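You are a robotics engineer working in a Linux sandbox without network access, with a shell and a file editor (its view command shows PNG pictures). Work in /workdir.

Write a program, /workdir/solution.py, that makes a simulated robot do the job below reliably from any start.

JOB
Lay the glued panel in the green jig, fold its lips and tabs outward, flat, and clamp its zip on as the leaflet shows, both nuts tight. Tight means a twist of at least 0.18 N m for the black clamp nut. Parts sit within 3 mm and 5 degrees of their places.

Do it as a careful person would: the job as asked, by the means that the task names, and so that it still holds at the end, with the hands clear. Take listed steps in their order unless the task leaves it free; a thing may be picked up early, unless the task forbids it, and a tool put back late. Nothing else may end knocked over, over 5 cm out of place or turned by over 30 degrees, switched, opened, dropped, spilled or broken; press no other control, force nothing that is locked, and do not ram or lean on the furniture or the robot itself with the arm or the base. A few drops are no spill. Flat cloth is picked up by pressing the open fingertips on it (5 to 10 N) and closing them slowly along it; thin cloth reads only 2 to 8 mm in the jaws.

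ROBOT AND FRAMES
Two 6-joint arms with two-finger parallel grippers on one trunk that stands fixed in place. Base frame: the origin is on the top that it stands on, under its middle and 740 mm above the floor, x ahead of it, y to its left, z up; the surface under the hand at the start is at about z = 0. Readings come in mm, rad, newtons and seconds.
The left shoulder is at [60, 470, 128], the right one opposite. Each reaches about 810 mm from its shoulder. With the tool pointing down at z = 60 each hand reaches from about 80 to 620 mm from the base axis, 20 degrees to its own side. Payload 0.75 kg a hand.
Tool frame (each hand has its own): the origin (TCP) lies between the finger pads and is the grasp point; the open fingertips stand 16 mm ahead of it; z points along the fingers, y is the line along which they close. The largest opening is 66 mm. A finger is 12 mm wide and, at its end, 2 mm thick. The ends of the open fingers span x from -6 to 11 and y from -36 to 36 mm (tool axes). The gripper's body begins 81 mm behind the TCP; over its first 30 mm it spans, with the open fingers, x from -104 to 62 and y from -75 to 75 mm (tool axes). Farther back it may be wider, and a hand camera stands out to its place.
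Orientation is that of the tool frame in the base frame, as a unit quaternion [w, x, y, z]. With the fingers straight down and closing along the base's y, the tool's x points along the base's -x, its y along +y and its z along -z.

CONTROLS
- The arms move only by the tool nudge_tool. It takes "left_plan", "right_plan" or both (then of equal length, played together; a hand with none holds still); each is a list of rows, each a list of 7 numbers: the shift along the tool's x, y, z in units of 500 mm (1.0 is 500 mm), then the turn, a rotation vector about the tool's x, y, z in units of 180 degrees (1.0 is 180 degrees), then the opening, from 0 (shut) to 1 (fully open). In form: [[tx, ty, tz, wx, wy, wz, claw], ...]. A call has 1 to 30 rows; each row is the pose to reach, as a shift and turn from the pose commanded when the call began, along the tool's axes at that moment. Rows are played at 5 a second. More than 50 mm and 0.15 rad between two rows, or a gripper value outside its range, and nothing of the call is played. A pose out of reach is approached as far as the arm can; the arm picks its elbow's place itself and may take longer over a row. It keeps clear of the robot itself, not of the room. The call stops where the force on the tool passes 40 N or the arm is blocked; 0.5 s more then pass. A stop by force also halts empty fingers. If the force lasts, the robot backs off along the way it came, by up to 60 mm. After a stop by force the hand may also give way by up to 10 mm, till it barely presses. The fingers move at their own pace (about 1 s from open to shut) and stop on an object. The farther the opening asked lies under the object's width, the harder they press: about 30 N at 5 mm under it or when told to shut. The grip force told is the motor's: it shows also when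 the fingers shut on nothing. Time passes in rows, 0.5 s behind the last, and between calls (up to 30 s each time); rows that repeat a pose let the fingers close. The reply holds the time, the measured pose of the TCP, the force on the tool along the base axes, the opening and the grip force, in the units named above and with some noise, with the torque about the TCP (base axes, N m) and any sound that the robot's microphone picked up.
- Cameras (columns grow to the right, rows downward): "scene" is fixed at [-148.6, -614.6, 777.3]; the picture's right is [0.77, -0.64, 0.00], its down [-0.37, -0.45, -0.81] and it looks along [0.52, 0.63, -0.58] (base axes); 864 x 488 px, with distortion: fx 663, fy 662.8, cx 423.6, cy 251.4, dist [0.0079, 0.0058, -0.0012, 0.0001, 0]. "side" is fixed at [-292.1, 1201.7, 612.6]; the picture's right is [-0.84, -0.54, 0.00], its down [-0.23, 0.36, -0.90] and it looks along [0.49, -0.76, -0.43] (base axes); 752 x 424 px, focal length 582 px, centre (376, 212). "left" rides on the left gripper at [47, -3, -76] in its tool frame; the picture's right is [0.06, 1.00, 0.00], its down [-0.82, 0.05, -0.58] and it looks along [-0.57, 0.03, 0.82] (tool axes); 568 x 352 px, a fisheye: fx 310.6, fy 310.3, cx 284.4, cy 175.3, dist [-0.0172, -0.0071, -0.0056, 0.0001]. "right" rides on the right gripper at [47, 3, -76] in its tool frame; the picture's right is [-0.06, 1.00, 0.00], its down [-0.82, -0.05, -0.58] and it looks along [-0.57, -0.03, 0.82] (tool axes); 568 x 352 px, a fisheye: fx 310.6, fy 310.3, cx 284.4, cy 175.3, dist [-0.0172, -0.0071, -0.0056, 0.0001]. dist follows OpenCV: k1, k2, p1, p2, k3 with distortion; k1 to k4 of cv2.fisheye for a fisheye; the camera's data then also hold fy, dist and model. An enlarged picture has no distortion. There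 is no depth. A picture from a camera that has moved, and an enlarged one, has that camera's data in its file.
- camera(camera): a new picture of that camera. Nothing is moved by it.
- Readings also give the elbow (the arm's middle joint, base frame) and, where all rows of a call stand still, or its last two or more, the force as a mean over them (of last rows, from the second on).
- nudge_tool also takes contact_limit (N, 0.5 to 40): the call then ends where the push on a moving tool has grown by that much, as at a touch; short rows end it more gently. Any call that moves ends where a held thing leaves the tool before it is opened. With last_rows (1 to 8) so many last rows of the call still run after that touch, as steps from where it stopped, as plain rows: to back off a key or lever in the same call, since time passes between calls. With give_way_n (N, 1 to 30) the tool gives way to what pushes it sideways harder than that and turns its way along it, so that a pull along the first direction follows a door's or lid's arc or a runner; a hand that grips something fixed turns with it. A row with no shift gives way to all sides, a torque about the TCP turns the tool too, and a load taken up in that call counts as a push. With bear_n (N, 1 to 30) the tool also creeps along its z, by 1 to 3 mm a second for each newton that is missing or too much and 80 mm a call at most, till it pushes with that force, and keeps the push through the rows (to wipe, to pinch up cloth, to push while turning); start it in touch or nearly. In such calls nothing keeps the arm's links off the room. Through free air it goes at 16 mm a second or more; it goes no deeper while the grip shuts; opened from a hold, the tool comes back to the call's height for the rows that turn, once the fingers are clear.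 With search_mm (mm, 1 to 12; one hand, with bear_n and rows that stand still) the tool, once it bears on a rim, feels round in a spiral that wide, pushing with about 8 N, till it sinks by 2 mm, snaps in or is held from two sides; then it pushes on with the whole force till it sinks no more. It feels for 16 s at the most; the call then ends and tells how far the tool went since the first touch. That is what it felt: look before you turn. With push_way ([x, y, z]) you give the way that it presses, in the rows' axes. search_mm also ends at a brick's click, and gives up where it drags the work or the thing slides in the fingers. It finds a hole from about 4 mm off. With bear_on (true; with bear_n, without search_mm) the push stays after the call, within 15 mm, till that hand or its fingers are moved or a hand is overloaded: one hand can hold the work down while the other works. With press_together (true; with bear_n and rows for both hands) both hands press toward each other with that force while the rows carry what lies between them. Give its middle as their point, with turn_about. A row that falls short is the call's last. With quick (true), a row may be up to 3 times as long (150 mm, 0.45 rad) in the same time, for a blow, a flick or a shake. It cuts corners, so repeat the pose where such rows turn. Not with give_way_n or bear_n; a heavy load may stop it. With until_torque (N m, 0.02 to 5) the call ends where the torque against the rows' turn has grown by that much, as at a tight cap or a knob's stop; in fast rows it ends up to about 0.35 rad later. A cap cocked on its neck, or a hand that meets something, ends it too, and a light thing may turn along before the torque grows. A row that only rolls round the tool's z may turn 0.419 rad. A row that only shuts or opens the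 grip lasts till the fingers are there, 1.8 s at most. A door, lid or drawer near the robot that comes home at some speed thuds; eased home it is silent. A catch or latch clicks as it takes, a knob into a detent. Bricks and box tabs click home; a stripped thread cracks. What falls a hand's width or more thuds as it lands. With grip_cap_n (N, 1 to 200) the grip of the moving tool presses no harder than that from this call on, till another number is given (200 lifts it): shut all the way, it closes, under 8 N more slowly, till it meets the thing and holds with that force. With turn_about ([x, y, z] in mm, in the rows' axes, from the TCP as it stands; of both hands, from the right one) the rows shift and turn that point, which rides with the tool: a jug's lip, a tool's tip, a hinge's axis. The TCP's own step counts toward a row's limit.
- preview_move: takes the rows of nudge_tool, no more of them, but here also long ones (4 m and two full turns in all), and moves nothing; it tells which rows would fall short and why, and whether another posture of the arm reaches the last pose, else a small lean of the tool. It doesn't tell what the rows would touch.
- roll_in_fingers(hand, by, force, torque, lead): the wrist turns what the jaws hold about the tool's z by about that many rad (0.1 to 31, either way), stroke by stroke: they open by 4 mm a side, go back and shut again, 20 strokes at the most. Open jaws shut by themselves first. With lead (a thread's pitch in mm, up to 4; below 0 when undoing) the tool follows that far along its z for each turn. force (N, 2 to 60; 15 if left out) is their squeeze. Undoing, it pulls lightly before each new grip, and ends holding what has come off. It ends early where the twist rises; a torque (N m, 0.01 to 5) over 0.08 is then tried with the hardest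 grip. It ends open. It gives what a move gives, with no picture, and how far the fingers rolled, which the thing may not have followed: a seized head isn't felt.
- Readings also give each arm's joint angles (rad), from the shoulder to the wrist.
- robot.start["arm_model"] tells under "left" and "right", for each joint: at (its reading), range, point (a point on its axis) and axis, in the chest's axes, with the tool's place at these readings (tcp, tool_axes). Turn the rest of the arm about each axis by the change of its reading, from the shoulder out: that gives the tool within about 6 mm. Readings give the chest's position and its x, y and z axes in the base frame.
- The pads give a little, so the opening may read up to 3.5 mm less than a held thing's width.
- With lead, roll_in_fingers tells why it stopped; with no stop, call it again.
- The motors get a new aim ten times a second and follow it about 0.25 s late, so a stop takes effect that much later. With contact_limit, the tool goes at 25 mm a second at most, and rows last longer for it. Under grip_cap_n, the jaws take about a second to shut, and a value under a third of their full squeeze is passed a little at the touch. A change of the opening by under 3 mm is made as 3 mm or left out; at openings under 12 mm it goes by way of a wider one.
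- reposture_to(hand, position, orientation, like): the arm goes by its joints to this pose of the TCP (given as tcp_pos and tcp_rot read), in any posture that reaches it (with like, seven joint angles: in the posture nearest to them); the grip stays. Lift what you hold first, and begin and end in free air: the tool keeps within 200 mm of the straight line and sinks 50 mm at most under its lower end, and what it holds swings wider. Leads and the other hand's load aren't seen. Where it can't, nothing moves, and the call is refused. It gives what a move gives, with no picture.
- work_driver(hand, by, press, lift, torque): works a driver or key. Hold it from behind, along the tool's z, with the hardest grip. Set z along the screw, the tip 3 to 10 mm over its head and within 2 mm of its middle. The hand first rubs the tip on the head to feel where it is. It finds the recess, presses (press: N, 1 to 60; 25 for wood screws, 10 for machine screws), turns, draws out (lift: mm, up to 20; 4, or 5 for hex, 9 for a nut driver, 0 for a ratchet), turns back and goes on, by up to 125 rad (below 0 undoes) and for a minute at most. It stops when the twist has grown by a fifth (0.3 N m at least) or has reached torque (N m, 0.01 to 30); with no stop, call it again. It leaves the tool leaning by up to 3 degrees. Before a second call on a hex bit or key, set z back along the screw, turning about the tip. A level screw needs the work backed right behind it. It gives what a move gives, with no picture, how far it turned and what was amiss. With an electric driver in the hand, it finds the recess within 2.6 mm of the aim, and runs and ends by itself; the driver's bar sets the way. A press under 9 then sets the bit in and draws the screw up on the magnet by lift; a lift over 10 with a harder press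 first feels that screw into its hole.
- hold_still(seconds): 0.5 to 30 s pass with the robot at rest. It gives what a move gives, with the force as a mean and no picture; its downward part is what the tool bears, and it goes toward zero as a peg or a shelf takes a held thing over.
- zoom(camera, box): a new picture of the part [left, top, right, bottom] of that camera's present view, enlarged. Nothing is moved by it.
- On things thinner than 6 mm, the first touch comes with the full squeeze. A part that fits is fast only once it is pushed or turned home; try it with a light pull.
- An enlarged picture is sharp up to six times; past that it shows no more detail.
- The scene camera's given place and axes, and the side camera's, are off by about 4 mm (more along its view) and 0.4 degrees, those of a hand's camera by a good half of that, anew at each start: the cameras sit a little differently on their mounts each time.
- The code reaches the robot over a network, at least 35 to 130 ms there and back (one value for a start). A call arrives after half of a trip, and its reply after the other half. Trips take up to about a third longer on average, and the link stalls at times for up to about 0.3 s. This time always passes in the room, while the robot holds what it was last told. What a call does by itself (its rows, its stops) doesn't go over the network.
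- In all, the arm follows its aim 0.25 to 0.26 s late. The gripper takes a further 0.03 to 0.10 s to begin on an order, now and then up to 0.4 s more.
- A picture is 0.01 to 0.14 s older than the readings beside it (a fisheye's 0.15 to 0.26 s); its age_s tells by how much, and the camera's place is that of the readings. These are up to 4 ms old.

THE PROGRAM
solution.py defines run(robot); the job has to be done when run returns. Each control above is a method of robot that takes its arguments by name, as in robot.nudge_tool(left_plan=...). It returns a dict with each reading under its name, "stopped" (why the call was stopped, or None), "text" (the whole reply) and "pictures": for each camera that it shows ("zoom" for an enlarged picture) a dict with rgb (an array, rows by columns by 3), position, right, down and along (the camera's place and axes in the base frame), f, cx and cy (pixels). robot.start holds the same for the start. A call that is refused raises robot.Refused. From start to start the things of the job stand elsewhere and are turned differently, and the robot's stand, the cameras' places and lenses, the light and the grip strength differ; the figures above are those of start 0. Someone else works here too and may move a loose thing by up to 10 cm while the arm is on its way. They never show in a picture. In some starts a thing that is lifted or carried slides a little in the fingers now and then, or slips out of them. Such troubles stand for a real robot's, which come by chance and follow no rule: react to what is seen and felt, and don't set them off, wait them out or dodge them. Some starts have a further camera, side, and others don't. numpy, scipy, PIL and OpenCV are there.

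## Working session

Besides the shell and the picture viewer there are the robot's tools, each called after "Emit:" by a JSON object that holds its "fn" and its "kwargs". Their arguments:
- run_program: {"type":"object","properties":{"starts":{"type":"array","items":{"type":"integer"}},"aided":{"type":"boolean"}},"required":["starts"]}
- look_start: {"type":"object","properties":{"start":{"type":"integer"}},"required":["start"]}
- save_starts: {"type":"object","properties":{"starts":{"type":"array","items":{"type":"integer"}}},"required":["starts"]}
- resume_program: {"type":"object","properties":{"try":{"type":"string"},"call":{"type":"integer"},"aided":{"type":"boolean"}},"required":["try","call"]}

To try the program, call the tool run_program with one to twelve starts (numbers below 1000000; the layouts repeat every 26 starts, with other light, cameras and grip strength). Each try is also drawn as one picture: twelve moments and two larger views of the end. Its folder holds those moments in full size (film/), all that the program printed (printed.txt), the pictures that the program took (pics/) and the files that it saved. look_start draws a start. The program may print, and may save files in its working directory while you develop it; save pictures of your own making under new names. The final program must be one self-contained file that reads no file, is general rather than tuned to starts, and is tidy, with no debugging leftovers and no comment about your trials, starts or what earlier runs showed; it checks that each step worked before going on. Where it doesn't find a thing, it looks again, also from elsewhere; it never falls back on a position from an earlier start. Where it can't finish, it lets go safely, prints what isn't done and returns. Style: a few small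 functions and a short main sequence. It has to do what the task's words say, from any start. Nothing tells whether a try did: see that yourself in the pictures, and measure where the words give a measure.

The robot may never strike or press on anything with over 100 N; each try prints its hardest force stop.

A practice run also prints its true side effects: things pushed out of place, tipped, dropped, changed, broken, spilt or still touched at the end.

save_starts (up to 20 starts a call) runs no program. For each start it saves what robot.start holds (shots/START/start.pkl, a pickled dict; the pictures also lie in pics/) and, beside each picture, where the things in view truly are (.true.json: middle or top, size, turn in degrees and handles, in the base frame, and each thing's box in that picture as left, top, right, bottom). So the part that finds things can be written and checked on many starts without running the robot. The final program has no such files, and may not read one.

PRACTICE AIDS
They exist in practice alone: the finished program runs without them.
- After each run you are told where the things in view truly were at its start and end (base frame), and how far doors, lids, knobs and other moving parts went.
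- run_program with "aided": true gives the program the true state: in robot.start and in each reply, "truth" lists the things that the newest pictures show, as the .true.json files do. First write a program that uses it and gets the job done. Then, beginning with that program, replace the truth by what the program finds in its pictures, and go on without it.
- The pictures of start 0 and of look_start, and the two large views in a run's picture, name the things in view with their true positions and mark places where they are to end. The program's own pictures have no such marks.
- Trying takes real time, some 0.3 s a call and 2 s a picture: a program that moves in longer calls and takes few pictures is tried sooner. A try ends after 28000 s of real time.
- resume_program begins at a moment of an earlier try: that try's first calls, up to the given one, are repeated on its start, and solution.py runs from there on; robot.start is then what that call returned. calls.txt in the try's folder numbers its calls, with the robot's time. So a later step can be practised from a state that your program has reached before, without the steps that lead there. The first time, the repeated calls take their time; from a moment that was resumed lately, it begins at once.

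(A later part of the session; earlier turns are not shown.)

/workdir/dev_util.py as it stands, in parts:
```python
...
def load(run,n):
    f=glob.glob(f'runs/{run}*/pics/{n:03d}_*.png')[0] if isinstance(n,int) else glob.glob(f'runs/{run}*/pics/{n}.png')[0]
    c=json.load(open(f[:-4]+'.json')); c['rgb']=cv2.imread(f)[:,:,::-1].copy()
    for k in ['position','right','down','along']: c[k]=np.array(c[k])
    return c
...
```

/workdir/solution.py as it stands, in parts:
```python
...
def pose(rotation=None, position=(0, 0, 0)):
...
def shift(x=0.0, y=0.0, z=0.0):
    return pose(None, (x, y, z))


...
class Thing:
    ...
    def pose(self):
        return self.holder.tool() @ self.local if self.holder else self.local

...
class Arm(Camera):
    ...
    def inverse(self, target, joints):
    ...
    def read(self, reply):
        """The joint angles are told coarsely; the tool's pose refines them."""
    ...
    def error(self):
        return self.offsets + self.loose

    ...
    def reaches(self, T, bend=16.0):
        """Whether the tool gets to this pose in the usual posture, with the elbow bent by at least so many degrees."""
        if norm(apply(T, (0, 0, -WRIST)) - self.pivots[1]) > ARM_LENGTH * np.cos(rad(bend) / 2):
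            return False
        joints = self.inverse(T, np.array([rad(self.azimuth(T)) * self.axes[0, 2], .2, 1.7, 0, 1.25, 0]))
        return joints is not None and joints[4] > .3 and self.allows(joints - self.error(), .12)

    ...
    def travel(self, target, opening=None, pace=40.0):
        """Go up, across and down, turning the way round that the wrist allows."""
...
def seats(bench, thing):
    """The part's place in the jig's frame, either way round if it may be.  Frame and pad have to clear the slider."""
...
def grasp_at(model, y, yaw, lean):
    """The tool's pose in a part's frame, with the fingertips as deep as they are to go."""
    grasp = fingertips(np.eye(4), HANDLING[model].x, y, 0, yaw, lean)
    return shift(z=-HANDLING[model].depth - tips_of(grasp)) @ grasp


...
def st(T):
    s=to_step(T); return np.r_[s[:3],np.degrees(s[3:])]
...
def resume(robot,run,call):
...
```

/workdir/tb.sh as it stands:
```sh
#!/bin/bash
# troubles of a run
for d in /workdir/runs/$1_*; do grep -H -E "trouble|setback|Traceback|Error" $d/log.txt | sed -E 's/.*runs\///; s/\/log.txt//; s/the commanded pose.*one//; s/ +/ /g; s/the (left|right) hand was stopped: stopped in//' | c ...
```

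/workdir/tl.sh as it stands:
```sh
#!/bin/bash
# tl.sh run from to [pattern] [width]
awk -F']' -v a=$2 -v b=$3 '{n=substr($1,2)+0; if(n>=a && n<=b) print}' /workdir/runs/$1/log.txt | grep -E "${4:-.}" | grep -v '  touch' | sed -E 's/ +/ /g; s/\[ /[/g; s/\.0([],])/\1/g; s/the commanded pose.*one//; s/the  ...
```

Emit:
{"fn": "run_program", "kwargs": {"starts": [19,20,45,46,47,48,49,50,51,72], "aided": true}}

```text
start 19: the program ran to its end; ended at 857 s after 481 calls; force stops 0; side effects: none; picture: runs/077_start19/film.png
truly, at the start (base frame, mm): glued purse panel middle [324.0, 404.0, 15.0], turned -88.0 degrees; black zip middle [260.0, -108.0, 17.0], turned -29.0 degrees; white stiffener frame middle [228.0, -166.0, 15.0], turned -29.0 degrees; red press pad middle [426.0, 148.0, 17.0], turned -92.0 degrees; press bar middle [490.0, 145.0, 18.0], turned -92.0 degrees; black clamp nut middle [556.0, 441.0, 8.0], turned 142.0 degrees; black clamp nut middle [494.0, 395.0, 8.0], turned -96.0 degrees; letter e type middle [388.0, -467.0, 20.0], turned -90.0 degrees; letter r type middle [388.0, -511.0, 20.0], turned 90.0 degrees; letter t type middle [442.0, -489.0, 20.0], turned -90.0 degrees; letter m type middle [442.0, -533.0, 20.0], turned -90.0 degrees; slotted plate middle [370.0, -365.0, 17.0], turned 0.0 degrees; type board middle [415.0, -555.0, 5.0], turned -90.0 degrees; plate rest middle [370.0, -365.0, 7.0], turned -90.0 degrees; leaflet middle [609.0, -555.0, 133.0], turned -90.0 degrees; lower window lip middle [348.0, 405.0, 19.0], turned to 68.0 degrees (shut 0.0, open 110.0)
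truly, at the end (base frame, mm): glued purse panel middle [305.0, 115.0, 21.0], turned -90.0 degrees; black zip middle [336.0, 115.0, 25.0], turned -90.0 degrees; white stiffener frame middle [336.0, 115.0, 24.0], turned -89.0 degrees; red press pad middle [335.0, 115.0, 28.0], turned -90.0 degrees; press bar middle [335.0, 114.0, 36.0], turned -90.0 degrees; black clamp nut middle [336.0, 250.0, 47.0], turned -91.0 degrees; black clamp nut middle [336.0, -20.0, 47.0], turned 144.0 degrees; panel rest middle [324.0, 404.0, 7.0], turned -88.0 degrees; letter e type middle [388.0, -467.0, 20.0], turned -90.0 degrees; letter r type middle [388.0, -511.0, 20.0], turned 90.0 degrees; slotted plate middle [370.0, -365.0, 17.0], turned 0.0 degrees; plate rest middle [370.0, -365.0, 7.0], turned -90.0 degrees; letter t type middle [442.0, -489.0, 20.0], turned -90.0 degrees; letter m type middle [442.0, -533.0, 20.0], turned -90.0 degrees; type board middle [415.0, -555.0, 5.0], turned -90.0 degrees; leaflet middle [609.0, -555.0, 133.0], turned -90.0 degrees
truly, parts that move: lower window lip turns from 0 (shut) to 110 (open) degrees: 68 at the start, -0 to 68 on the way, -0 at the end; upper window lip turns from 0 (shut) to 110 (open) degrees: 68 at the start, -0 to 68 on the way, -0 at the end; second end tab turns from 0 (shut) to 110 (open) degrees: 68 at the start, -0 to 68 on the way, -0 at the end; first end tab turns from 0 (shut) to 110 (open) degrees: 68 at the start, -0 to 68 on the way, -0 at the end

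start 20: the program ran to its end; ended at 845 s after 463 calls; force stops 0; side effects: none; picture: runs/077_start20/film.png
truly, at the start (base frame, mm): glued purse panel middle [266.0, 437.0, 15.0], turned -89.0 degrees; black zip middle [271.0, -137.0, 17.0], turned 11.0 degrees; white stiffener frame middle [284.0, -202.0, 15.0], turned 11.0 degrees; red press pad middle [383.0, 146.0, 17.0], turned -87.0 degrees; press bar middle [447.0, 150.0, 18.0], turned -87.0 degrees; black clamp nut middle [91.0, 247.0, 8.0], turned -175.0 degrees; black clamp nut middle [366.0, 428.0, 8.0], turned 2.0 degrees; letter t type middle [392.0, -489.0, 20.0], turned -90.0 degrees; letter e type middle [338.0, -467.0, 20.0], turned -90.0 degrees; letter m type middle [392.0, -533.0, 20.0], turned -90.0 degrees; letter r type middle [338.0, -511.0, 20.0], turned 90.0 degrees; leaflet middle [559.0, -555.0, 133.0], turned -90.0 degrees; type board middle [365.0, -555.0, 5.0], turned -90.0 degrees; slotted plate middle [320.0, -365.0, 17.0], turned 0.0 degrees; plate rest middle [320.0, -365.0, 7.0], turned -90.0 degrees; upper window lip middle [303.0, 438.0, 19.0], turned to 68.0 degrees (shut 0.0, open 110.0)
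truly, at the end (base frame, mm): glued purse panel middle [255.0, 114.0, 21.0], turned -90.0 degrees; black zip middle [286.0, 115.0, 25.0], turned -90.0 degrees; white stiffener frame middle [285.0, 114.0, 24.0], turned 90.0 degrees; red press pad middle [286.0, 114.0, 28.0], turned -90.0 degrees; press bar middle [285.0, 114.0, 36.0], turned -90.0 degrees; black clamp nut middle [286.0, 250.0, 47.0], turned 145.0 degrees; black clamp nut middle [285.0, -20.0, 47.0], turned -110.0 degrees; letter e type middle [338.0, -467.0, 20.0], turned -90.0 degrees; letter r type middle [338.0, -511.0, 20.0], turned 90.0 degrees; panel rest middle [266.0, 437.0, 7.0], turned -89.0 degrees; letter t type middle [392.0, -489.0, 20.0], turned -90.0 degrees; letter m type middle [392.0, -533.0, 20.0], turned -90.0 degrees; slotted plate middle [320.0, -365.0, 17.0], turned 0.0 degrees; type board middle [365.0, -555.0, 5.0], turned -90.0 degrees; plate rest middle [320.0, -365.0, 7.0], turned -90.0 degrees; leaflet middle [559.0, -555.0, 133.0], turned -90.0 degrees
truly, parts that move: upper window lip turns from 0 (shut) to 110 (open) degrees: 68 at the start, -0 to 68 on the way, -0 at the end; lower window lip turns from 0 (shut) to 110 (open) degrees: 68 at the start, -0 to 68 on the way, -0 at the end; second end tab turns from 0 (shut) to 110 (open) degrees: 68 at the start, -0 to 68 on the way, -0 at the end; first end tab turns from 0 (shut) to 110 (open) degrees: 68 at the start, -0 to 68 on the way, -0 at the end

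start 45: the program ran to its end; ended at 835 s after 456 calls; force stops 0; side effects: none; picture: runs/077_start45/film.png
truly, at the start (base frame, mm): glued purse panel middle [324.0, 404.0, 15.0], turned -88.0 degrees; black zip middle [260.0, -108.0, 17.0], turned -29.0 degrees; white stiffener frame middle [228.0, -166.0, 15.0], turned -29.0 degrees; red press pad middle [426.0, 148.0, 17.0], turned -92.0 degrees; press bar middle [490.0, 145.0, 18.0], turned -92.0 degrees; black clamp nut middle [556.0, 441.0, 8.0], turned 142.0 degrees; black clamp nut middle [494.0, 395.0, 8.0], turned -96.0 degrees; letter e type middle [388.0, -467.0, 20.0], turned -90.0 degrees; letter r type middle [388.0, -511.0, 20.0], turned 90.0 degrees; letter t type middle [442.0, -489.0, 20.0], turned -90.0 degrees; letter m type middle [442.0, -533.0, 20.0], turned -90.0 degrees; slotted plate middle [370.0, -365.0, 17.0], turned 0.0 degrees; type board middle [415.0, -555.0, 5.0], turned -90.0 degrees; plate rest middle [370.0, -365.0, 7.0], turned -90.0 degrees; leaflet middle [609.0, -555.0, 133.0], turned -90.0 degrees; lower window lip middle [348.0, 405.0, 19.0], turned to 68.0 degrees (shut 0.0, open 110.0)
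truly, at the end (base frame, mm): glued purse panel middle [304.0, 115.0, 21.0], turned -90.0 degrees; black zip middle [336.0, 116.0, 25.0], turned -90.0 degrees; white stiffener frame middle [335.0, 114.0, 24.0], turned -90.0 degrees; red press pad middle [335.0, 114.0, 28.0], turned -90.0 degrees; press bar middle [336.0, 114.0, 36.0], turned -90.0 degrees; black clamp nut middle [335.0, 250.0, 47.0], turned -45.0 degrees; black clamp nut middle [336.0, -20.0, 47.0], turned 103.0 degrees; panel rest middle [324.0, 404.0, 7.0], turned -88.0 degrees; letter e type middle [388.0, -467.0, 20.0], turned -90.0 degrees; letter r type middle [388.0, -511.0, 20.0], turned 90.0 degrees; slotted plate middle [370.0, -365.0, 17.0], turned 0.0 degrees; plate rest middle [370.0, -365.0, 7.0], turned -90.0 degrees; letter t type middle [442.0, -489.0, 20.0], turned -90.0 degrees; letter m type middle [442.0, -533.0, 20.0], turned -90.0 degrees; type board middle [415.0, -555.0, 5.0], turned -90.0 degrees; leaflet middle [609.0, -555.0, 133.0], turned -90.0 degrees
truly, parts that move: lower window lip turns from 0 (shut) to 110 (open) degrees: 68 at the start, -0 to 68 on the way, -0 at the end; upper window lip turns from 0 (shut) to 110 (open) degrees: 68 at the start, -0 to 68 on the way, -0 at the end; second end tab turns from 0 (shut) to 110 (open) degrees: 68 at the start, -0 to 68 on the way, 0 at the end; first end tab turns from 0 (shut) to 110 (open) degrees: 68 at the start, -0 to 68 on the way, -0 at the end

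start 46: the program ran to its end; ended at 768 s after 416 calls; force stops 0; side effects: none; picture: runs/077_start46/film.png
truly, at the start (base frame, mm): glued purse panel middle [266.0, 437.0, 15.0], turned -89.0 degrees; black zip middle [271.0, -137.0, 17.0], turned 11.0 degrees; white stiffener frame middle [284.0, -202.0, 15.0], turned 11.0 degrees; red press pad middle [383.0, 146.0, 17.0], turned -87.0 degrees; press bar middle [447.0, 150.0, 18.0], turned -87.0 degrees; black clamp nut middle [91.0, 247.0, 8.0], turned -175.0 degrees; black clamp nut middle [366.0, 428.0, 8.0], turned 2.0 degrees; letter t type middle [392.0, -489.0, 20.0], turned -90.0 degrees; letter e type middle [338.0, -467.0, 20.0], turned -90.0 degrees; letter m type middle [392.0, -533.0, 20.0], turned -90.0 degrees; letter r type middle [338.0, -511.0, 20.0], turned 90.0 degrees; leaflet middle [559.0, -555.0, 133.0], turned -90.0 degrees; type board middle [365.0, -555.0, 5.0], turned -90.0 degrees; slotted plate middle [320.0, -365.0, 17.0], turned 0.0 degrees; plate rest middle [320.0, -365.0, 7.0], turned -90.0 degrees; lower window lip middle [290.0, 437.0, 19.0], turned to 68.0 degrees (shut 0.0, open 110.0)
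truly, at the end (base frame, mm): glued purse panel middle [254.0, 115.0, 21.0], turned -90.0 degrees; black zip middle [285.0, 114.0, 25.0], turned -90.0 degrees; white stiffener frame middle [285.0, 114.0, 24.0], turned 90.0 degrees; red press pad middle [286.0, 114.0, 28.0], turned -90.0 degrees; press bar middle [286.0, 114.0, 36.0], turned -90.0 degrees; black clamp nut middle [285.0, -20.0, 47.0], turned 180.0 degrees; black clamp nut middle [285.0, 250.0, 47.0], turned -130.0 degrees; letter e type middle [338.0, -467.0, 20.0], turned -90.0 degrees; letter r type middle [338.0, -511.0, 20.0], turned 90.0 degrees; panel rest middle [266.0, 437.0, 7.0], turned -89.0 degrees; letter t type middle [392.0, -489.0, 20.0], turned -90.0 degrees; letter m type middle [392.0, -533.0, 20.0], turned -90.0 degrees; slotted plate middle [320.0, -365.0, 17.0], turned 0.0 degrees; type board middle [365.0, -555.0, 5.0], turned -90.0 degrees; plate rest middle [320.0, -365.0, 7.0], turned -90.0 degrees; leaflet middle [559.0, -555.0, 133.0], turned -90.0 degrees
truly, parts that move: lower window lip turns from 0 (shut) to 110 (open) degrees: 68 at the start, -0 to 68 on the way, -0 at the end; upper window lip turns from 0 (shut) to 110 (open) degrees: 68 at the start, -0 to 68 on the way, -0 at the end; second end tab turns from 0 (shut) to 110 (open) degrees: 68 at the start, -0 to 68 on the way, -0 at the end; first end tab turns from 0 (shut) to 110 (open) degrees: 68 at the start, -0 to 68 on the way, -0 at the end

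start 47: the program ran to its end; ended at 804 s after 492 calls; force stops 0; side effects: none; picture: runs/077_start47/film.png
truly, at the start (base frame, mm): glued purse panel middle [235.0, 428.0, 15.0], turned -94.0 degrees; black zip middle [225.0, -82.0, 17.0], turned -28.0 degrees; white stiffener frame middle [194.0, -140.0, 15.0], turned -28.0 degrees; red press pad middle [432.0, 100.0, 17.0], turned -86.0 degrees; press bar middle [496.0, 104.0, 18.0], turned -86.0 degrees; black clamp nut middle [352.0, 445.0, 8.0], turned -101.0 degrees; black clamp nut middle [399.0, 392.0, 8.0], turned 64.0 degrees; letter e type middle [388.0, -467.0, 20.0], turned -90.0 degrees; letter r type middle [388.0, -511.0, 20.0], turned 90.0 degrees; letter t type middle [442.0, -489.0, 20.0], turned -90.0 degrees; letter m type middle [442.0, -533.0, 20.0], turned -90.0 degrees; slotted plate middle [370.0, -365.0, 17.0], turned 0.0 degrees; type board middle [415.0, -555.0, 5.0], turned -90.0 degrees; plate rest middle [370.0, -365.0, 7.0], turned -90.0 degrees; leaflet middle [609.0, -555.0, 133.0], turned -90.0 degrees; upper window lip middle [272.0, 425.0, 19.0], turned to 68.0 degrees (shut 0.0, open 110.0)
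truly, at the end (base frame, mm): glued purse panel middle [306.0, 115.0, 21.0], turned -90.0 degrees; black zip middle [336.0, 114.0, 25.0], turned -90.0 degrees; white stiffener frame middle [335.0, 115.0, 24.0], turned -90.0 degrees; red press pad middle [335.0, 114.0, 28.0], turned -90.0 degrees; press bar middle [336.0, 115.0, 36.0], turned -90.0 degrees; black clamp nut middle [335.0, 250.0, 47.0], turned 163.0 degrees; black clamp nut middle [335.0, -20.0, 47.0], turned 108.0 degrees; panel rest middle [235.0, 428.0, 7.0], turned -94.0 degrees; letter e type middle [388.0, -467.0, 20.0], turned -90.0 degrees; letter r type middle [388.0, -511.0, 20.0], turned 90.0 degrees; slotted plate middle [370.0, -365.0, 17.0], turned 0.0 degrees; plate rest middle [370.0, -365.0, 7.0], turned -90.0 degrees; letter t type middle [442.0, -489.0, 20.0], turned -90.0 degrees; letter m type middle [442.0, -533.0, 20.0], turned -90.0 degrees; type board middle [415.0, -555.0, 5.0], turned -90.0 degrees; leaflet middle [609.0, -555.0, 133.0], turned -90.0 degrees
truly, parts that move: upper window lip turns from 0 (shut) to 110 (open) degrees: 68 at the start, -0 to 68 on the way, -0 at the end; lower window lip turns from 0 (shut) to 110 (open) degrees: 68 at the start, -0 to 68 on the way, -0 at the end; second end tab turns from 0 (shut) to 110 (open) degrees: 68 at the start, -0 to 68 on the way, -0 at the end; first end tab turns from 0 (shut) to 110 (open) degrees: 68 at the start, -0 to 68 on the way, -0 at the end

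start 48: the program ran to its end; ended at 851 s after 468 calls; force stops 0; side effects: none; picture: runs/077_start48/film.png
truly, at the start (base frame, mm): glued purse panel middle [307.0, 434.0, 15.0], turned -92.0 degrees; black zip middle [258.0, -135.0, 17.0], turned 10.0 degrees; white stiffener frame middle [270.0, -200.0, 15.0], turned 10.0 degrees; red press pad middle [438.0, 115.0, 17.0], turned -90.0 degrees; press bar middle [502.0, 115.0, 18.0], turned -90.0 degrees; black clamp nut middle [430.0, 349.0, 8.0], turned 100.0 degrees; black clamp nut middle [456.0, 439.0, 8.0], turned -106.0 degrees; letter e type middle [388.0, -467.0, 20.0], turned -90.0 degrees; letter r type middle [388.0, -511.0, 20.0], turned 90.0 degrees; letter t type middle [442.0, -489.0, 20.0], turned -90.0 degrees; letter m type middle [442.0, -533.0, 20.0], turned -90.0 degrees; slotted plate middle [370.0, -365.0, 17.0], turned 0.0 degrees; type board middle [415.0, -555.0, 5.0], turned -90.0 degrees; plate rest middle [370.0, -365.0, 7.0], turned -90.0 degrees; leaflet middle [609.0, -555.0, 133.0], turned -90.0 degrees; lower window lip middle [331.0, 433.0, 19.0], turned to 68.0 degrees (shut 0.0, open 110.0)
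truly, at the end (base frame, mm): glued purse panel middle [305.0, 114.0, 21.0], turned -90.0 degrees; black zip middle [336.0, 114.0, 25.0], turned -90.0 degrees; white stiffener frame middle [335.0, 115.0, 24.0], turned 90.0 degrees; red press pad middle [336.0, 114.0, 28.0], turned -90.0 degrees; press bar middle [335.0, 116.0, 36.0], turned -90.0 degrees; black clamp nut middle [336.0, 250.0, 47.0], turned 42.0 degrees; black clamp nut middle [335.0, -20.0, 47.0], turned 164.0 degrees; panel rest middle [307.0, 434.0, 7.0], turned -92.0 degrees; letter e type middle [388.0, -467.0, 20.0], turned -90.0 degrees; letter r type middle [388.0, -511.0, 20.0], turned 90.0 degrees; slotted plate middle [370.0, -365.0, 17.0], turned 0.0 degrees; plate rest middle [370.0, -365.0, 7.0], turned -90.0 degrees; letter t type middle [442.0, -489.0, 20.0], turned -90.0 degrees; letter m type middle [442.0, -533.0, 20.0], turned -90.0 degrees; type board middle [415.0, -555.0, 5.0], turned -90.0 degrees; leaflet middle [609.0, -555.0, 133.0], turned -90.0 degrees
truly, parts that move: lower window lip turns from 0 (shut) to 110 (open) degrees: 68 at the start, -0 to 68 on the way, -0 at the end; upper window lip turns from 0 (shut) to 110 (open) degrees: 68 at the start, -0 to 68 on the way, -0 at the end; second end tab turns from 0 (shut) to 110 (open) degrees: 68 at the start, -0 to 68 on the way, -0 at the end; first end tab turns from 0 (shut) to 110 (open) degrees: 68 at the start, -0 to 68 on the way, -0 at the end

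start 49: the program ran to its end; ended at 741 s after 409 calls; force stops 0; side effects: none; picture: runs/077_start49/film.png
truly, at the start (base frame, mm): glued purse panel middle [279.0, 397.0, 15.0], turned -87.0 degrees; black zip middle [340.0, -147.0, 17.0], turned -6.0 degrees; white stiffener frame middle [334.0, -213.0, 15.0], turned -6.0 degrees; red press pad middle [431.0, 114.0, 17.0], turned -91.0 degrees; press bar middle [495.0, 113.0, 18.0], turned -91.0 degrees; black clamp nut middle [391.0, 398.0, 8.0], turned 103.0 degrees; black clamp nut middle [416.0, 465.0, 8.0], turned -5.0 degrees; letter e type middle [388.0, -467.0, 20.0], turned -90.0 degrees; letter r type middle [388.0, -511.0, 20.0], turned 90.0 degrees; letter t type middle [442.0, -489.0, 20.0], turned -90.0 degrees; letter m type middle [442.0, -533.0, 20.0], turned -90.0 degrees; slotted plate middle [370.0, -365.0, 17.0], turned 0.0 degrees; type board middle [415.0, -555.0, 5.0], turned -90.0 degrees; plate rest middle [370.0, -365.0, 7.0], turned -90.0 degrees; leaflet middle [609.0, -555.0, 133.0], turned -90.0 degrees; lower window lip middle [303.0, 398.0, 19.0], turned to 68.0 degrees (shut 0.0, open 110.0)
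truly, at the end (base frame, mm): glued purse panel middle [306.0, 114.0, 21.0], turned -90.0 degrees; black zip middle [336.0, 115.0, 25.0], turned -90.0 degrees; white stiffener frame middle [336.0, 115.0, 24.0], turned -90.0 degrees; red press pad middle [336.0, 114.0, 28.0], turned -90.0 degrees; press bar middle [335.0, 114.0, 36.0], turned -90.0 degrees; black clamp nut middle [336.0, 250.0, 47.0], turned 45.0 degrees; black clamp nut middle [336.0, -20.0, 47.0], turned -118.0 degrees; panel rest middle [279.0, 397.0, 7.0], turned -87.0 degrees; letter e type middle [388.0, -467.0, 20.0], turned -90.0 degrees; letter r type middle [388.0, -511.0, 20.0], turned 90.0 degrees; slotted plate middle [370.0, -365.0, 17.0], turned 0.0 degrees; plate rest middle [370.0, -365.0, 7.0], turned -90.0 degrees; letter t type middle [442.0, -489.0, 20.0], turned -90.0 degrees; letter m type middle [442.0, -533.0, 20.0], turned -90.0 degrees; type board middle [415.0, -555.0, 5.0], turned -90.0 degrees; leaflet middle [609.0, -555.0, 133.0], turned -90.0 degrees
truly, parts that move: lower window lip turns from 0 (shut) to 110 (open) degrees: 68 at the start, -0 to 68 on the way, -0 at the end; upper window lip turns from 0 (shut) to 110 (open) degrees: 68 at the start, -0 to 68 on the way, -0 at the end; second end tab turns from 0 (shut) to 110 (open) degrees: 68 at the start, -0 to 68 on the way, -0 at the end; first end tab turns from 0 (shut) to 110 (open) degrees: 68 at the start, -0 to 68 on the way, -0 at the end

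start 50: the program ran to its end; ended at 775 s after 428 calls; force stops 0; side effects: none; picture: runs/077_start50/film.png
truly, at the start (base frame, mm): glued purse panel middle [253.0, 467.0, 15.0], turned -94.0 degrees; black zip middle [380.0, -87.0, 17.0], turned -15.0 degrees; white stiffener frame middle [363.0, -151.0, 15.0], turned -15.0 degrees; red press pad middle [433.0, 174.0, 17.0], turned -93.0 degrees; press bar middle [497.0, 171.0, 18.0], turned -93.0 degrees; black clamp nut middle [511.0, 401.0, 8.0], turned 168.0 degrees; black clamp nut middle [564.0, 420.0, 8.0], turned 89.0 degrees; letter r type middle [388.0, -461.0, 20.0], turned 90.0 degrees; letter m type middle [442.0, -483.0, 20.0], turned -90.0 degrees; letter e type middle [388.0, -417.0, 20.0], turned -90.0 degrees; letter t type middle [442.0, -439.0, 20.0], turned -90.0 degrees; type board middle [415.0, -505.0, 5.0], turned -90.0 degrees; leaflet middle [609.0, -505.0, 133.0], turned -90.0 degrees; slotted plate middle [370.0, -315.0, 17.0], turned 0.0 degrees; plate rest middle [370.0, -315.0, 7.0], turned -90.0 degrees; upper window lip middle [290.0, 464.0, 19.0], turned to 68.0 degrees (shut 0.0, open 110.0)
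truly, at the end (base frame, mm): glued purse panel middle [304.0, 165.0, 21.0], turned -90.0 degrees; black zip middle [336.0, 166.0, 25.0], turned -90.0 degrees; white stiffener frame middle [336.0, 166.0, 24.0], turned -90.0 degrees; red press pad middle [336.0, 164.0, 28.0], turned -90.0 degrees; press bar middle [336.0, 165.0, 36.0], turned -90.0 degrees; black clamp nut middle [335.0, 30.0, 47.0], turned 3.0 degrees; black clamp nut middle [335.0, 300.0, 47.0], turned -146.0 degrees; panel rest middle [253.0, 467.0, 7.0], turned -94.0 degrees; letter r type middle [388.0, -461.0, 20.0], turned 90.0 degrees; letter e type middle [388.0, -417.0, 20.0], turned -90.0 degrees; type board middle [415.0, -505.0, 5.0], turned -90.0 degrees; letter m type middle [442.0, -483.0, 20.0], turned -90.0 degrees; letter t type middle [442.0, -439.0, 20.0], turned -90.0 degrees; slotted plate middle [370.0, -315.0, 17.0], turned 0.0 degrees; plate rest middle [370.0, -315.0, 7.0], turned -90.0 degrees; leaflet middle [609.0, -505.0, 133.0], turned -90.0 degrees
truly, parts that move: upper window lip turns from 0 (shut) to 110 (open) degrees: 68 at the start, -0 to 68 on the way, -0 at the end; lower window lip turns from 0 (shut) to 110 (open) degrees: 68 at the start, -0 to 68 on the way, -0 at the end; second end tab turns from 0 (shut) to 110 (open) degrees: 68 at the start, -0 to 68 on the way, -0 at the end; first end tab turns from 0 (shut) to 110 (open) degrees: 68 at the start, -0 to 68 on the way, -0 at the end

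start 51: the program ran to its end; ended at 1136 s after 596 calls; force stops 0; side effects: none; picture: runs/077_start51/film.png
truly, at the start (base frame, mm): glued purse panel middle [313.0, 466.0, 15.0], turned -87.0 degrees; black zip middle [277.0, -52.0, 17.0], turned 15.0 degrees; white stiffener frame middle [294.0, -116.0, 15.0], turned 15.0 degrees; red press pad middle [426.0, 180.0, 17.0], turned -89.0 degrees; press bar middle [490.0, 181.0, 18.0], turned -89.0 degrees; black clamp nut middle [568.0, 437.0, 8.0], turned -151.0 degrees; black clamp nut middle [490.0, 482.0, 8.0], turned -9.0 degrees; letter r type middle [388.0, -461.0, 20.0], turned 90.0 degrees; letter m type middle [442.0, -483.0, 20.0], turned -90.0 degrees; letter e type middle [388.0, -417.0, 20.0], turned -90.0 degrees; letter t type middle [442.0, -439.0, 20.0], turned -90.0 degrees; type board middle [415.0, -505.0, 5.0], turned -90.0 degrees; leaflet middle [609.0, -505.0, 133.0], turned -90.0 degrees; slotted plate middle [370.0, -315.0, 17.0], turned 0.0 degrees; plate rest middle [370.0, -315.0, 7.0], turned -90.0 degrees; lower window lip middle [337.0, 467.0, 19.0], turned to 68.0 degrees (shut 0.0, open 110.0)
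truly, at the end (base frame, mm): glued purse panel middle [304.0, 164.0, 21.0], turned -90.0 degrees; black zip middle [335.0, 164.0, 25.0], turned -90.0 degrees; white stiffener frame middle [282.0, -137.0, 11.0], turned 14.0 degrees; red press pad middle [426.0, 180.0, 17.0], turned -89.0 degrees; press bar middle [490.0, 181.0, 18.0], turned -89.0 degrees; black clamp nut middle [568.0, 437.0, 8.0], turned -151.0 degrees; black clamp nut middle [490.0, 482.0, 8.0], turned -9.0 degrees; panel rest middle [313.0, 466.0, 7.0], turned -87.0 degrees; letter r type middle [388.0, -461.0, 20.0], turned 90.0 degrees; letter e type middle [388.0, -417.0, 20.0], turned -90.0 degrees; type board middle [415.0, -505.0, 5.0], turned -90.0 degrees; letter m type middle [442.0, -483.0, 20.0], turned -90.0 degrees; letter t type middle [442.0, -439.0, 20.0], turned -90.0 degrees; slotted plate middle [370.0, -315.0, 17.0], turned 0.0 degrees; plate rest middle [370.0, -315.0, 7.0], turned -90.0 degrees; leaflet middle [609.0, -505.0, 133.0], turned -90.0 degrees
truly, parts that move: lower window lip turns from 0 (shut) to 110 (open) degrees: 68 at the start, -0 to 68 on the way, -0 at the end; upper window lip turns from 0 (shut) to 110 (open) degrees: 68 at the start, -0 to 68 on the way, -0 at the end; second end tab turns from 0 (shut) to 110 (open) degrees: 68 at the start, -0 to 68 on the way, 0 at the end; first end tab turns from 0 (shut) to 110 (open) degrees: 68 at the start, -0 to 68 on the way, -0 at the end
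NOT DONE lay the frame

start 72: the program ran to its end; ended at 745 s after 415 calls; force stops 0; side effects: none; picture: runs/077_start72/film.png
truly, at the start (base frame, mm): glued purse panel middle [266.0, 437.0, 15.0], turned -89.0 degrees; black zip middle [271.0, -137.0, 17.0], turned 11.0 degrees; white stiffener frame middle [284.0, -202.0, 15.0], turned 11.0 degrees; red press pad middle [383.0, 146.0, 17.0], turned -87.0 degrees; press bar middle [447.0, 150.0, 18.0], turned -87.0 degrees; black clamp nut middle [91.0, 247.0, 8.0], turned -175.0 degrees; black clamp nut middle [366.0, 428.0, 8.0], turned 2.0 degrees; letter t type middle [392.0, -489.0, 20.0], turned -90.0 degrees; letter e type middle [338.0, -467.0, 20.0], turned -90.0 degrees; letter m type middle [392.0, -533.0, 20.0], turned -90.0 degrees; letter r type middle [338.0, -511.0, 20.0], turned 90.0 degrees; leaflet middle [559.0, -555.0, 133.0], turned -90.0 degrees; type board middle [365.0, -555.0, 5.0], turned -90.0 degrees; slotted plate middle [320.0, -365.0, 17.0], turned 0.0 degrees; plate rest middle [320.0, -365.0, 7.0], turned -90.0 degrees; upper window lip middle [303.0, 438.0, 19.0], turned to 68.0 degrees (shut 0.0, open 110.0)
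truly, at the end (base frame, mm): glued purse panel middle [254.0, 116.0, 21.0], turned -90.0 degrees; black zip middle [285.0, 114.0, 25.0], turned -90.0 degrees; white stiffener frame middle [285.0, 114.0, 24.0], turned 90.0 degrees; red press pad middle [285.0, 115.0, 28.0], turned -90.0 degrees; press bar middle [285.0, 116.0, 36.0], turned -90.0 degrees; black clamp nut middle [285.0, -20.0, 47.0], turned 165.0 degrees; black clamp nut middle [286.0, 250.0, 47.0], turned -136.0 degrees; letter e type middle [338.0, -467.0, 20.0], turned -90.0 degrees; letter r type middle [338.0, -511.0, 20.0], turned 90.0 degrees; panel rest middle [266.0, 437.0, 7.0], turned -89.0 degrees; letter t type middle [392.0, -489.0, 20.0], turned -90.0 degrees; letter m type middle [392.0, -533.0, 20.0], turned -90.0 degrees; slotted plate middle [320.0, -365.0, 17.0], turned 0.0 degrees; type board middle [365.0, -555.0, 5.0], turned -90.0 degrees; plate rest middle [320.0, -365.0, 7.0], turned -90.0 degrees; leaflet middle [559.0, -555.0, 133.0], turned -90.0 degrees
truly, parts that move: upper window lip turns from 0 (shut) to 110 (open) degrees: 68 at the start, -0 to 68 on the way, -0 at the end; lower window lip turns from 0 (shut) to 110 (open) degrees: 68 at the start, -0 to 68 on the way, -0 at the end; second end tab turns from 0 (shut) to 110 (open) degrees: 68 at the start, -0 to 68 on the way, -0 at the end; first end tab turns from 0 (shut) to 110 (open) degrees: 68 at the start, -0 to 68 on the way, -0 at the end
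```

```bash
cd /workdir; ./tb.sh 077 150 | head -40; grep -n checkpoint runs/077_start51/log.txt | cut -c1-70
```

```text
077_start20:[83] setback the lips and tabs don't all lie flat
077_start47:[275] trouble the nut is no longer where it was 40.5 TRUE [399.0, 392.0, 8.0] y64.0 t0 [0.0, 15.0]
077_start50:[40] trouble  row 6 (left hand): the held thing left the tool; 19.8 TRUE [252.0, 466.0, 15.0] y-93.0 t0 [14.0, 15.0]
077_start50:[339] trouble the nut is no longer where it was 41.0 TRUE [565.0, 473.0, 8.0] y167.0 t0 [0.0, 15.0]
077_start51:[150] trouble the right hand can't reach its place 33.4 TRUE [295.0, -113.0, 37.0] y15.0 t0 [36.0, 38.0]
077_start51:[173] trouble the right hand can't reach its place 33.4 TRUE [293.0, -120.0, 36.0] y15.0 t0 [34.0, 37.0]
077_start51:[196] trouble the right hand can't reach its place 33.6 TRUE [290.0, -125.0, 36.0] y14.0 t0 [35.0, 38.0]
077_start51:[216] trouble the right hand can't reach its place 33.4 TRUE [292.0, -123.0, 36.0] y15.0 t0 [34.0, 37.0]
077_start51:[238] trouble the right hand can't reach its place 33.6 TRUE [290.0, -130.0, 36.0] y15.0 t0 [34.0, 37.0]
077_start51:[261] trouble the right hand can't reach its place 33.6 TRUE [289.0, -126.0, 37.0] y16.0 t1 [35.0, 39.0]
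077_start51:[285] trouble the right hand can't reach its place 33.4 TRUE [287.0, -127.0, 38.0] y16.0 t0 [37.0, 39.0]
077_start51:[307] trouble the right hand can't reach its place 33.4 TRUE [288.0, -126.0, 36.0] y17.0 t1 [34.0, 38.0]
077_start51:[331] trouble the right hand can't reach its place 33.4 TRUE [288.0, -130.0, 38.0] y16.0 t0 [36.0, 39.0]
077_start51:[339] setback the frame can't be brought to its place
077_start51:[357] trouble the right hand can't reach its place 33.4 TRUE [286.0, -130.0, 34.0] y17.0 t0 [33.0, 36.0]
077_start51:[382] trouble the right hand can't reach its place 33.4 TRUE [283.0, -128.0, 35.0] y16.0 t0 [34.0, 36.0]
077_start51:[409] trouble the right hand can't reach its place 33.4 TRUE [282.0, -131.0, 34.0] y16.0 t0 [33.0, 35.0]
077_start51:[431] trouble the right hand can't reach its place 33.4 TRUE [282.0, -132.0, 36.0] y16.0 t0 [35.0, 38.0]
077_start51:[453] trouble the right hand can't reach its place 33.4 TRUE [283.0, -133.0, 36.0] y16.0 t0 [35.0, 37.0]
077_start51:[522] setback the frame was not found
077_start51:[590] setback the frame was not found
13:[22] checkpoint find the jig
14:[25] checkpoint clear its notch
52:[89] checkpoint lay the panel and fold its lips and tabs
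89:[130] checkpoint lay the zip
```

```bash
cd /workdir && ./tl.sh 077_start51 90 175 'grasp|lifted|in hand|trouble|calib' 200; ./tl.sh 077_start51 0 22 'calibrate right' 220 | tail -1; ./tl.sh 077_start51 130 460 'grasp frame' | awk '{print $4,$5,$6,$7,$8}' | sort | uniq -c; ./tl.sh 077_start51 440 470 'recognise frame right|pregrasp' 160; ./tl.sh 077_start20 50 110 'fold' 200
```

```text
[93] grasp zip left 0 -90 0 30
[96] pregrasp 1.2 87/87 e12/12 s-0.08 [273.19 -52.05 13.93 -0. 0. 104.34]
[108] lifted 29.4 TRUE [277, -50, 33] y15.0 t0 [30, 35]
[110] in hand 1.0 0.0 69/69 e12/12 s-0.01 [2.67 0.05 9.51 127.24 127.23 0.17] in jig [-0.27 -0.55 47.64 -0.11 -0.09 -0.05] TRUE [335, 164, 50] y-90.0 t1 [47, 53]
[115] in hand 0.9912280701754386 0.0 68/69 e12/12 s-0.01 [2.56 0.07 9.41 -127.28 -127.26 -0.11] in jig [0.01 0.21 36.34 -0.08 -0.01 0.06] TRUE [336, 165, 39] y-90.0 t1 [36, 42]
[134] grasp frame right -15 -90 30 30
[136] pregrasp 1.6 150/151 e16/16 s0.00 [290.43 -116.03 13.99 0.02 0. -75.6 ]
[150] lifted 33.4 TRUE [295, -113, 37] y15.0 t0 [36, 38]
[150] trouble the right hand can't reach its place 33.4 TRUE [295, -113, 37] y15.0 t0 [36, 38]
[161] grasp frame right -15 -90 30 30
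[163] pregrasp 0.3 154/154 e16/16 s0.03 [287.37 -119.78 13.98 0.01 -0. -75.45]
[173] lifted 33.4 TRUE [293, -120, 36] y15.0 t0 [34, 37]
[173] trouble the right hand can't reach its place 33.4 TRUE [293, -120, 36] y15.0 t0 [34, 37]
[22] calibrate right 2.1 149/231 e47/104 s-0.17 4 [332.83 163.67 0. 0. 0. -0.15] [0.05 0.17 -0.08 -1.04 1.32 3.24] [-0.57 -1.52 -0.71 -0.05 0. -0.03]
     14 right -15 -90 30 30
[442] recognise frame right 0.2 214/214 e32/32 s0.10 True [277.74 -134.37 13.65 0.28 0.5 -73.57]
[444] pregrasp 0.1 151/151 e16/16 s0.01 [277.59 -134.72 13.99 0.01 0.01 -73.63]
[463] recognise frame right 12.7 141/214 e4/32 s-0.64 False [276.83 -136.29 14.04 -0. 0.05 -73.69]
[463] recognise frame right 8.1 135/214 e2/32 s0.22 False [277.11 -136.49 13.97 -0.01 0.06 -73.73]
[467] recognise frame right 6.8 144/214 e5/32 s-0.01 False [280.57 -136.75 3.01 -0. 0. -76.42]
[467] recognise frame right 6.5 145/214 e6/32 s-0.06 False [280.61 -136.88 3.01 -0.01 0.01 -76.43]
[467] recognise frame right 6.5 141/214 e4/32 s-0.06 False [278.14 -136.95 3.03 0.02 -0.01 -75. ]
[66] fold [4.42 -0.92 1.65] [2.6 -6. 11.1] [68, 68, 68, -0]
[71] fold [1.96 0.33 1.45] [2.9 -1.4 12.2] [68, -0, 68, -0]
[74] fold [1.25 -3.81 1.23] [2.2 -1.2 13.7] [67.3, -0, 68, -0]
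[78] fold [2.27 0.16 1.36] [-2.9 7.4 6.4] [67.3, -0, -0, -0]
[81] folded -1 0.9 67/67 e47/47 s-0.02 [[-1.46 -1.27 -1.37]] [67.3, -0, -0, -0]
[83] folded 1 1.1 60/60 e40/40 s-0.08 [[-1.11 -0.93 0.08]] [67.3, -0, -0, -0]
[94] fold [0.38 0.02 1.02] [1. -2. 18.6] [67.3, -0, -0, -0]
[98] fold [3.23 2.03 1.15] [2.8 -5. 16.7] [67.3, -0, -0, -0]
[101] fold [1.2 -0.21 1.09] [-0.3 -0.6 18.4] [-0, -0, -0, -0]
[104] fold [2.64 -0.9 1.16] [0.3 0.2 12.4] [-0, -0, -0, -0]
[107] folded -1 1.5 66/67 e46/47 s0.02 [[-1.38 -1.17 -1.31]] [-0, -0, -0, -0]
[109] folded 1 0.1 62/62 e41/41 s-0.05 [[-1.32 -1.04 -1.5 ]] [-0, -0, -0, -0]
[109] checkpoint lay the panel and fold its lips and tabs
```

```bash
cd /workdir && cat > rt.py <<'E'
import pickle,sys,numpy as np,types
src=open('solution.py').read()
M=types.ModuleType('m'); exec(compile(src,'s','exec'),M.__dict__); M.note=lambda*a:None
import os; os.remove('log.txt') if os.path.exists('log.txt') else 0
np.set_printoptions(precision=2,suppress=True,linewidth=200)
def bench(run,call):
    R=pickle.load(open(f'runs/{run}/rec.pkl','rb'))
    class Rb: start=R['calls'][call-1][2]; Refused=ValueError
    return M.resume(Rb,run,call),R
if __name__=='__main__':
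    b,R=bench('077_start51',130)
    arm=b.right; arm.read(R['calls'][149][2])
    g=M.grasp_at(M.FRAME,-15,-90,30)
    print(np.degrees(arm.joints),np.degrees(arm.limits).T)
    for seat in M.seats(b,b.frame):
        T=M.shift(z=18)@b.jig.pose@seat@g
        print('reaches',arm.reaches(T,30),M.st(T))
        if not arm.reaches(T,30): continue
        def move(*ts,**k):
            j=arm.joints+arm.error()
            for t in ts:
                j2=arm.inverse(t,j); print(M.st(t),None if j2 is None else np.degrees(j2)); j=j if j2 is None else j2
        arm.move=move; arm.travel(T)
E
python3 rt.py
```

```text
[ 71.17  10.43 119.58 -40.78  38.39 -96.18] [[-175. -104.    2. -175. -105. -175.]
 [ 175.   70.  178.  175.  126.  175.]]
reaches True [ 331.89  139.16   51.37 -110.7  -110.15  -29.67]
[ 269.41 -117.62   98.75 -168.58  -21.15  -46.37] [  71.33    5.04  115.23  -35.54   47.55 -101.38]
[ 273.31 -101.58   98.75  172.69   -5.25   47.45] [ 73.43  12.61 104.62 -35.04  60.16 -85.98]
[277.22 -85.53  98.76 165.58 -31.09  45.44] [ 73.84  20.76  92.16 -32.18  72.88 -73.65]
[281.12 -69.48  98.77 155.08 -55.    42.51] [ 73.01  29.39  77.97 -28.34  85.71 -62.51]
[285.03 -53.43  98.77 141.63 -76.65  38.77] [ 71.36  38.7   61.7  -23.95  98.84 -51.51]
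[288.93 -37.38  98.78 125.65 -95.78  34.36] [ 69.17  49.72  41.36 -19.14 113.18 -40.03]
[ 286.48  -36.08   98.79  107.55 -112.19   29.37] [ 66.7   56.97  27.42 -12.66 123.8  -25.35]
[ 279.53  -40.77   98.8    87.71 -125.74   23.93] [ 64.12  56.95  27.43  -3.62 125.92  -7.05]
[ 274.8   -37.07   98.8    66.51 -136.34   18.12] [ 61.63  56.94  27.43   5.91 125.57  11.73]
[ 273.53  -25.54   98.81   44.3  -143.9    12.07] [ 59.37  56.94  27.41  14.75 122.74  30.11]
[ 276.49   -7.27   98.82   21.43 -148.38    5.85] [ 57.49  56.95  27.38  21.97 117.69  47.51]
[ 283.77   16.28   98.82   -1.77 -149.75   -0.44] [ 56.17  56.96  27.34  27.06 110.84  63.85]
[ 294.58   43.37   98.83  -24.95 -147.99   -6.7 ] [ 55.55  56.97  27.3   29.85 102.65  79.53]
[ 307.31   72.11   98.84  -47.78 -143.12  -12.85] [55.79 56.99 27.24 30.22 93.64 95.2 ]
[ 319.67  100.28   98.84  -69.93 -135.15  -18.79] [ 56.97  57.    27.19  27.96  84.44 111.69]
[ 327.98  123.11   98.85  -91.02 -124.14  -24.43] [ 59.08  55.43  30.24  22.91  74.55 129.25]
[ 331.89  139.16   98.86 -110.7  -110.15  -29.67] [ 61.95  53.79  33.38  14.74  66.43 149.44]
[ 331.89  139.16   51.37 -110.7  -110.15  -29.67] [ 61.94  54.31  41.46  15.94  58.14 146.87]
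reaches False [ 332.14  190.36   51.37  110.1  -110.65   29.5 ]
```

```bash
cd /workdir && ls runs/077_start51 | grep -E '^4[67]' | head; python3 - <<'E'
import pickle
R=pickle.load(open('/workdir/runs/077_start51/rec.pkl','rb'))
print([t for t in R['calls'][462][2]['truth'] if 'frame' in t['name'] or 'zip rest' in t['name']])
E
```

```text
463_examine_frame.jpg
467_examine_frame.jpg
470_examine_frame.jpg
474_examine_frame.jpg
[{'name': 'white stiffener frame', 'centre': [282.0, -137.0, 11.0], 'size': [196.0, 34.0, 2.0], 'yaw': 14.0, 'tilt': 37, 'foot_top_z': [0.0, 22.0]}, {'name': 'zip rest', 'centre': [286.0, -83.0, 7.0], 'size': [110.0, 150.0, 14.0], 'yaw': -75.0, 'tilt': 0, 'foot_top_z': [0.0, 14.0]}]
```

View /workdir/runs/077_start51/463_examine_frame.jpg

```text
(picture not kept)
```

```bash
cd /workdir && for r in 063 067 068 069 072 073 074 077; do ./tb.sh $r 200; done | grep -v start51: | sed -E 's/\[[0-9]+\] //; s/TRUE//' | cut -c1-130 | grep -v 'no longer where'
```

```text
063_start108:trouble  row 6 (left hand): the held thing left the tool; 14.0  [310.0, 129.0, 28.0] y-91.0 t4 [19.0, 38.0]
063_start110:trouble  row 7 (right hand): the held thing left the tool; 12.0  [331.0, -112.0, 17.0] y22.0 t0 [14.0, 19.0]
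063_start110:trouble  row 4 (right hand): the held thing left the tool; 6.0  [332.0, -112.0, 17.0] y21.0 t0 [14.0, 19.0]
063_start113:setback the nut was not found
063_start113:setback the nut was not found
063_start113:setback the nut was not found
063_start116:setback the lips and tabs don't all lie flat
068_start130:setback the lips and tabs don't all lie flat
068_start134:trouble  row 4 (left hand): the held thing left the tool; 14.3  [232.0, 416.0, 15.0] y-99.0 t0 [14.0, 15.0]
068_start134:trouble  row 4 (left hand): the held thing left the tool; 10.1  [234.0, 417.0, 15.0] y-98.0 t0 [14.0, 15.0]
068_start141:trouble  row 6 (right hand): the held thing left the tool; 14.4  [366.0, -164.0, 15.0] y-1.0 t0 [14.0, 16.0]
069_start132:trouble  row 7 (left hand): the held thing left the tool; 7.3  [297.0, 411.0, 15.0] y-75.0 t0 [14.0, 15.0]
069_start146:setback the lips and tabs don't all lie flat
069_start146:trouble  row 7 (right hand): the held thing left the tool; 15.6  [329.0, -187.0, 15.0] y-16.0 t0 [14.0, 16.0]
069_start157:trouble  row 5 (left hand): the held thing left the tool; 0.0  [504.0, 150.0, 18.0] y-81.0 t0 [14.0, 22.0]
069_start160:trouble  row 4 (left hand): the held thing left the tool; 9.6  [233.0, 416.0, 15.0] y-99.0 t0 [14.0, 15.0]
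069_start160:trouble  row 5 (left hand): the held thing left the tool; 17.7  [305.0, 115.0, 21.0] y-90.0 t0 [20.0, 21.0]
072_start163:trouble  row 7 (left hand): the held thing left the tool; 11.0  [256.0, 420.0, 15.0] y-89.0 t0 [14.0, 15.0]
072_start166:trouble the nut doesn't go over the stud 27.0  [288.0, 26.0, 59.0] y25.0 t36 [45.0, 74.0]
073_start185:trouble  row 8 (left hand): the held thing left the tool; 14.2  [319.0, 310.0, 37.0] y-92.0 t17 [6.0, 68.0]
073_start190:setback there is no nut on the stud
073_start191:trouble  row 5 (left hand): the held thing left the tool; 12.9  [305.0, 115.0, 21.0] y-90.0 t0 [20.0, 21.0]
074_start218:trouble  row 6 (left hand): the held thing left the tool; 11.9  [296.0, 452.0, 15.0] y-81.0 t0 [14.0, 15.0]
077_start20:setback the lips and tabs don't all lie flat
077_start50:trouble  row 6 (left hand): the held thing left the tool; 19.8  [252.0, 466.0, 15.0] y-93.0 t0 [14.0, 15.0]
```

```bash
cd /workdir && for r in 050 051 063 067 068 069 072 073 074 077; do ./tb.sh $r 200; done | grep 'no longer where' | awk '{print $4}' | sort | uniq -c; cat e12.py e13.py | head -70
```

```text
      1 bar
     10 nut
      1 panel
# stress test: each part is let fall once somewhere on its way
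DROP={'panel','zip','frame','pad','bar','nut'}
_line_up=line_up; DROPPED=set(); RNG=None
def line_up(bench, arm, thing, how, at):
    global RNG
    if RNG is None: RNG=np.random.default_rng(int(np.asarray(ROBOT.first['pictures']['scene']['rgb']).sum())%100000)
    if thing not in DROPPED and thing.name in DROP:
        DROPPED.add(thing); real=ROBOT.nudge_tool
        def hack(**kw):
            del ROBOT.nudge_tool
            plan=kw[arm.name+'_plan']; n=len(plan); k=int(RNG.integers(2,max(3,n-2))); plan=plan[:k+3]
            for row in plan[k:]: row[6]=(how.width+(5 if thing.model is PANEL else 14))/66
            r=real(**{arm.name+'_plan':plan}); r=dict(r); r['stopped']=f'TEST DROP {k}/{n}'
            return r
        ROBOT.nudge_tool=hack
    return _line_up(bench, arm, thing, how, at)
def main(robot):
    import json
    run,ck,name,org=CASE
    b=resume(robot,run,ck); thing=getattr(b,name)
    b.origins[thing]=b.jig.pose@shift(102.5 if name=='pad' else 166.5,0,14)
    for arm in (b.left,b.right): arm.command=arm.joints; arm.opening=arm.width
    let_go(b.left)
    lay(b,thing); finish(b,[])
CASE=('060_start81',397,'bar',None)
```

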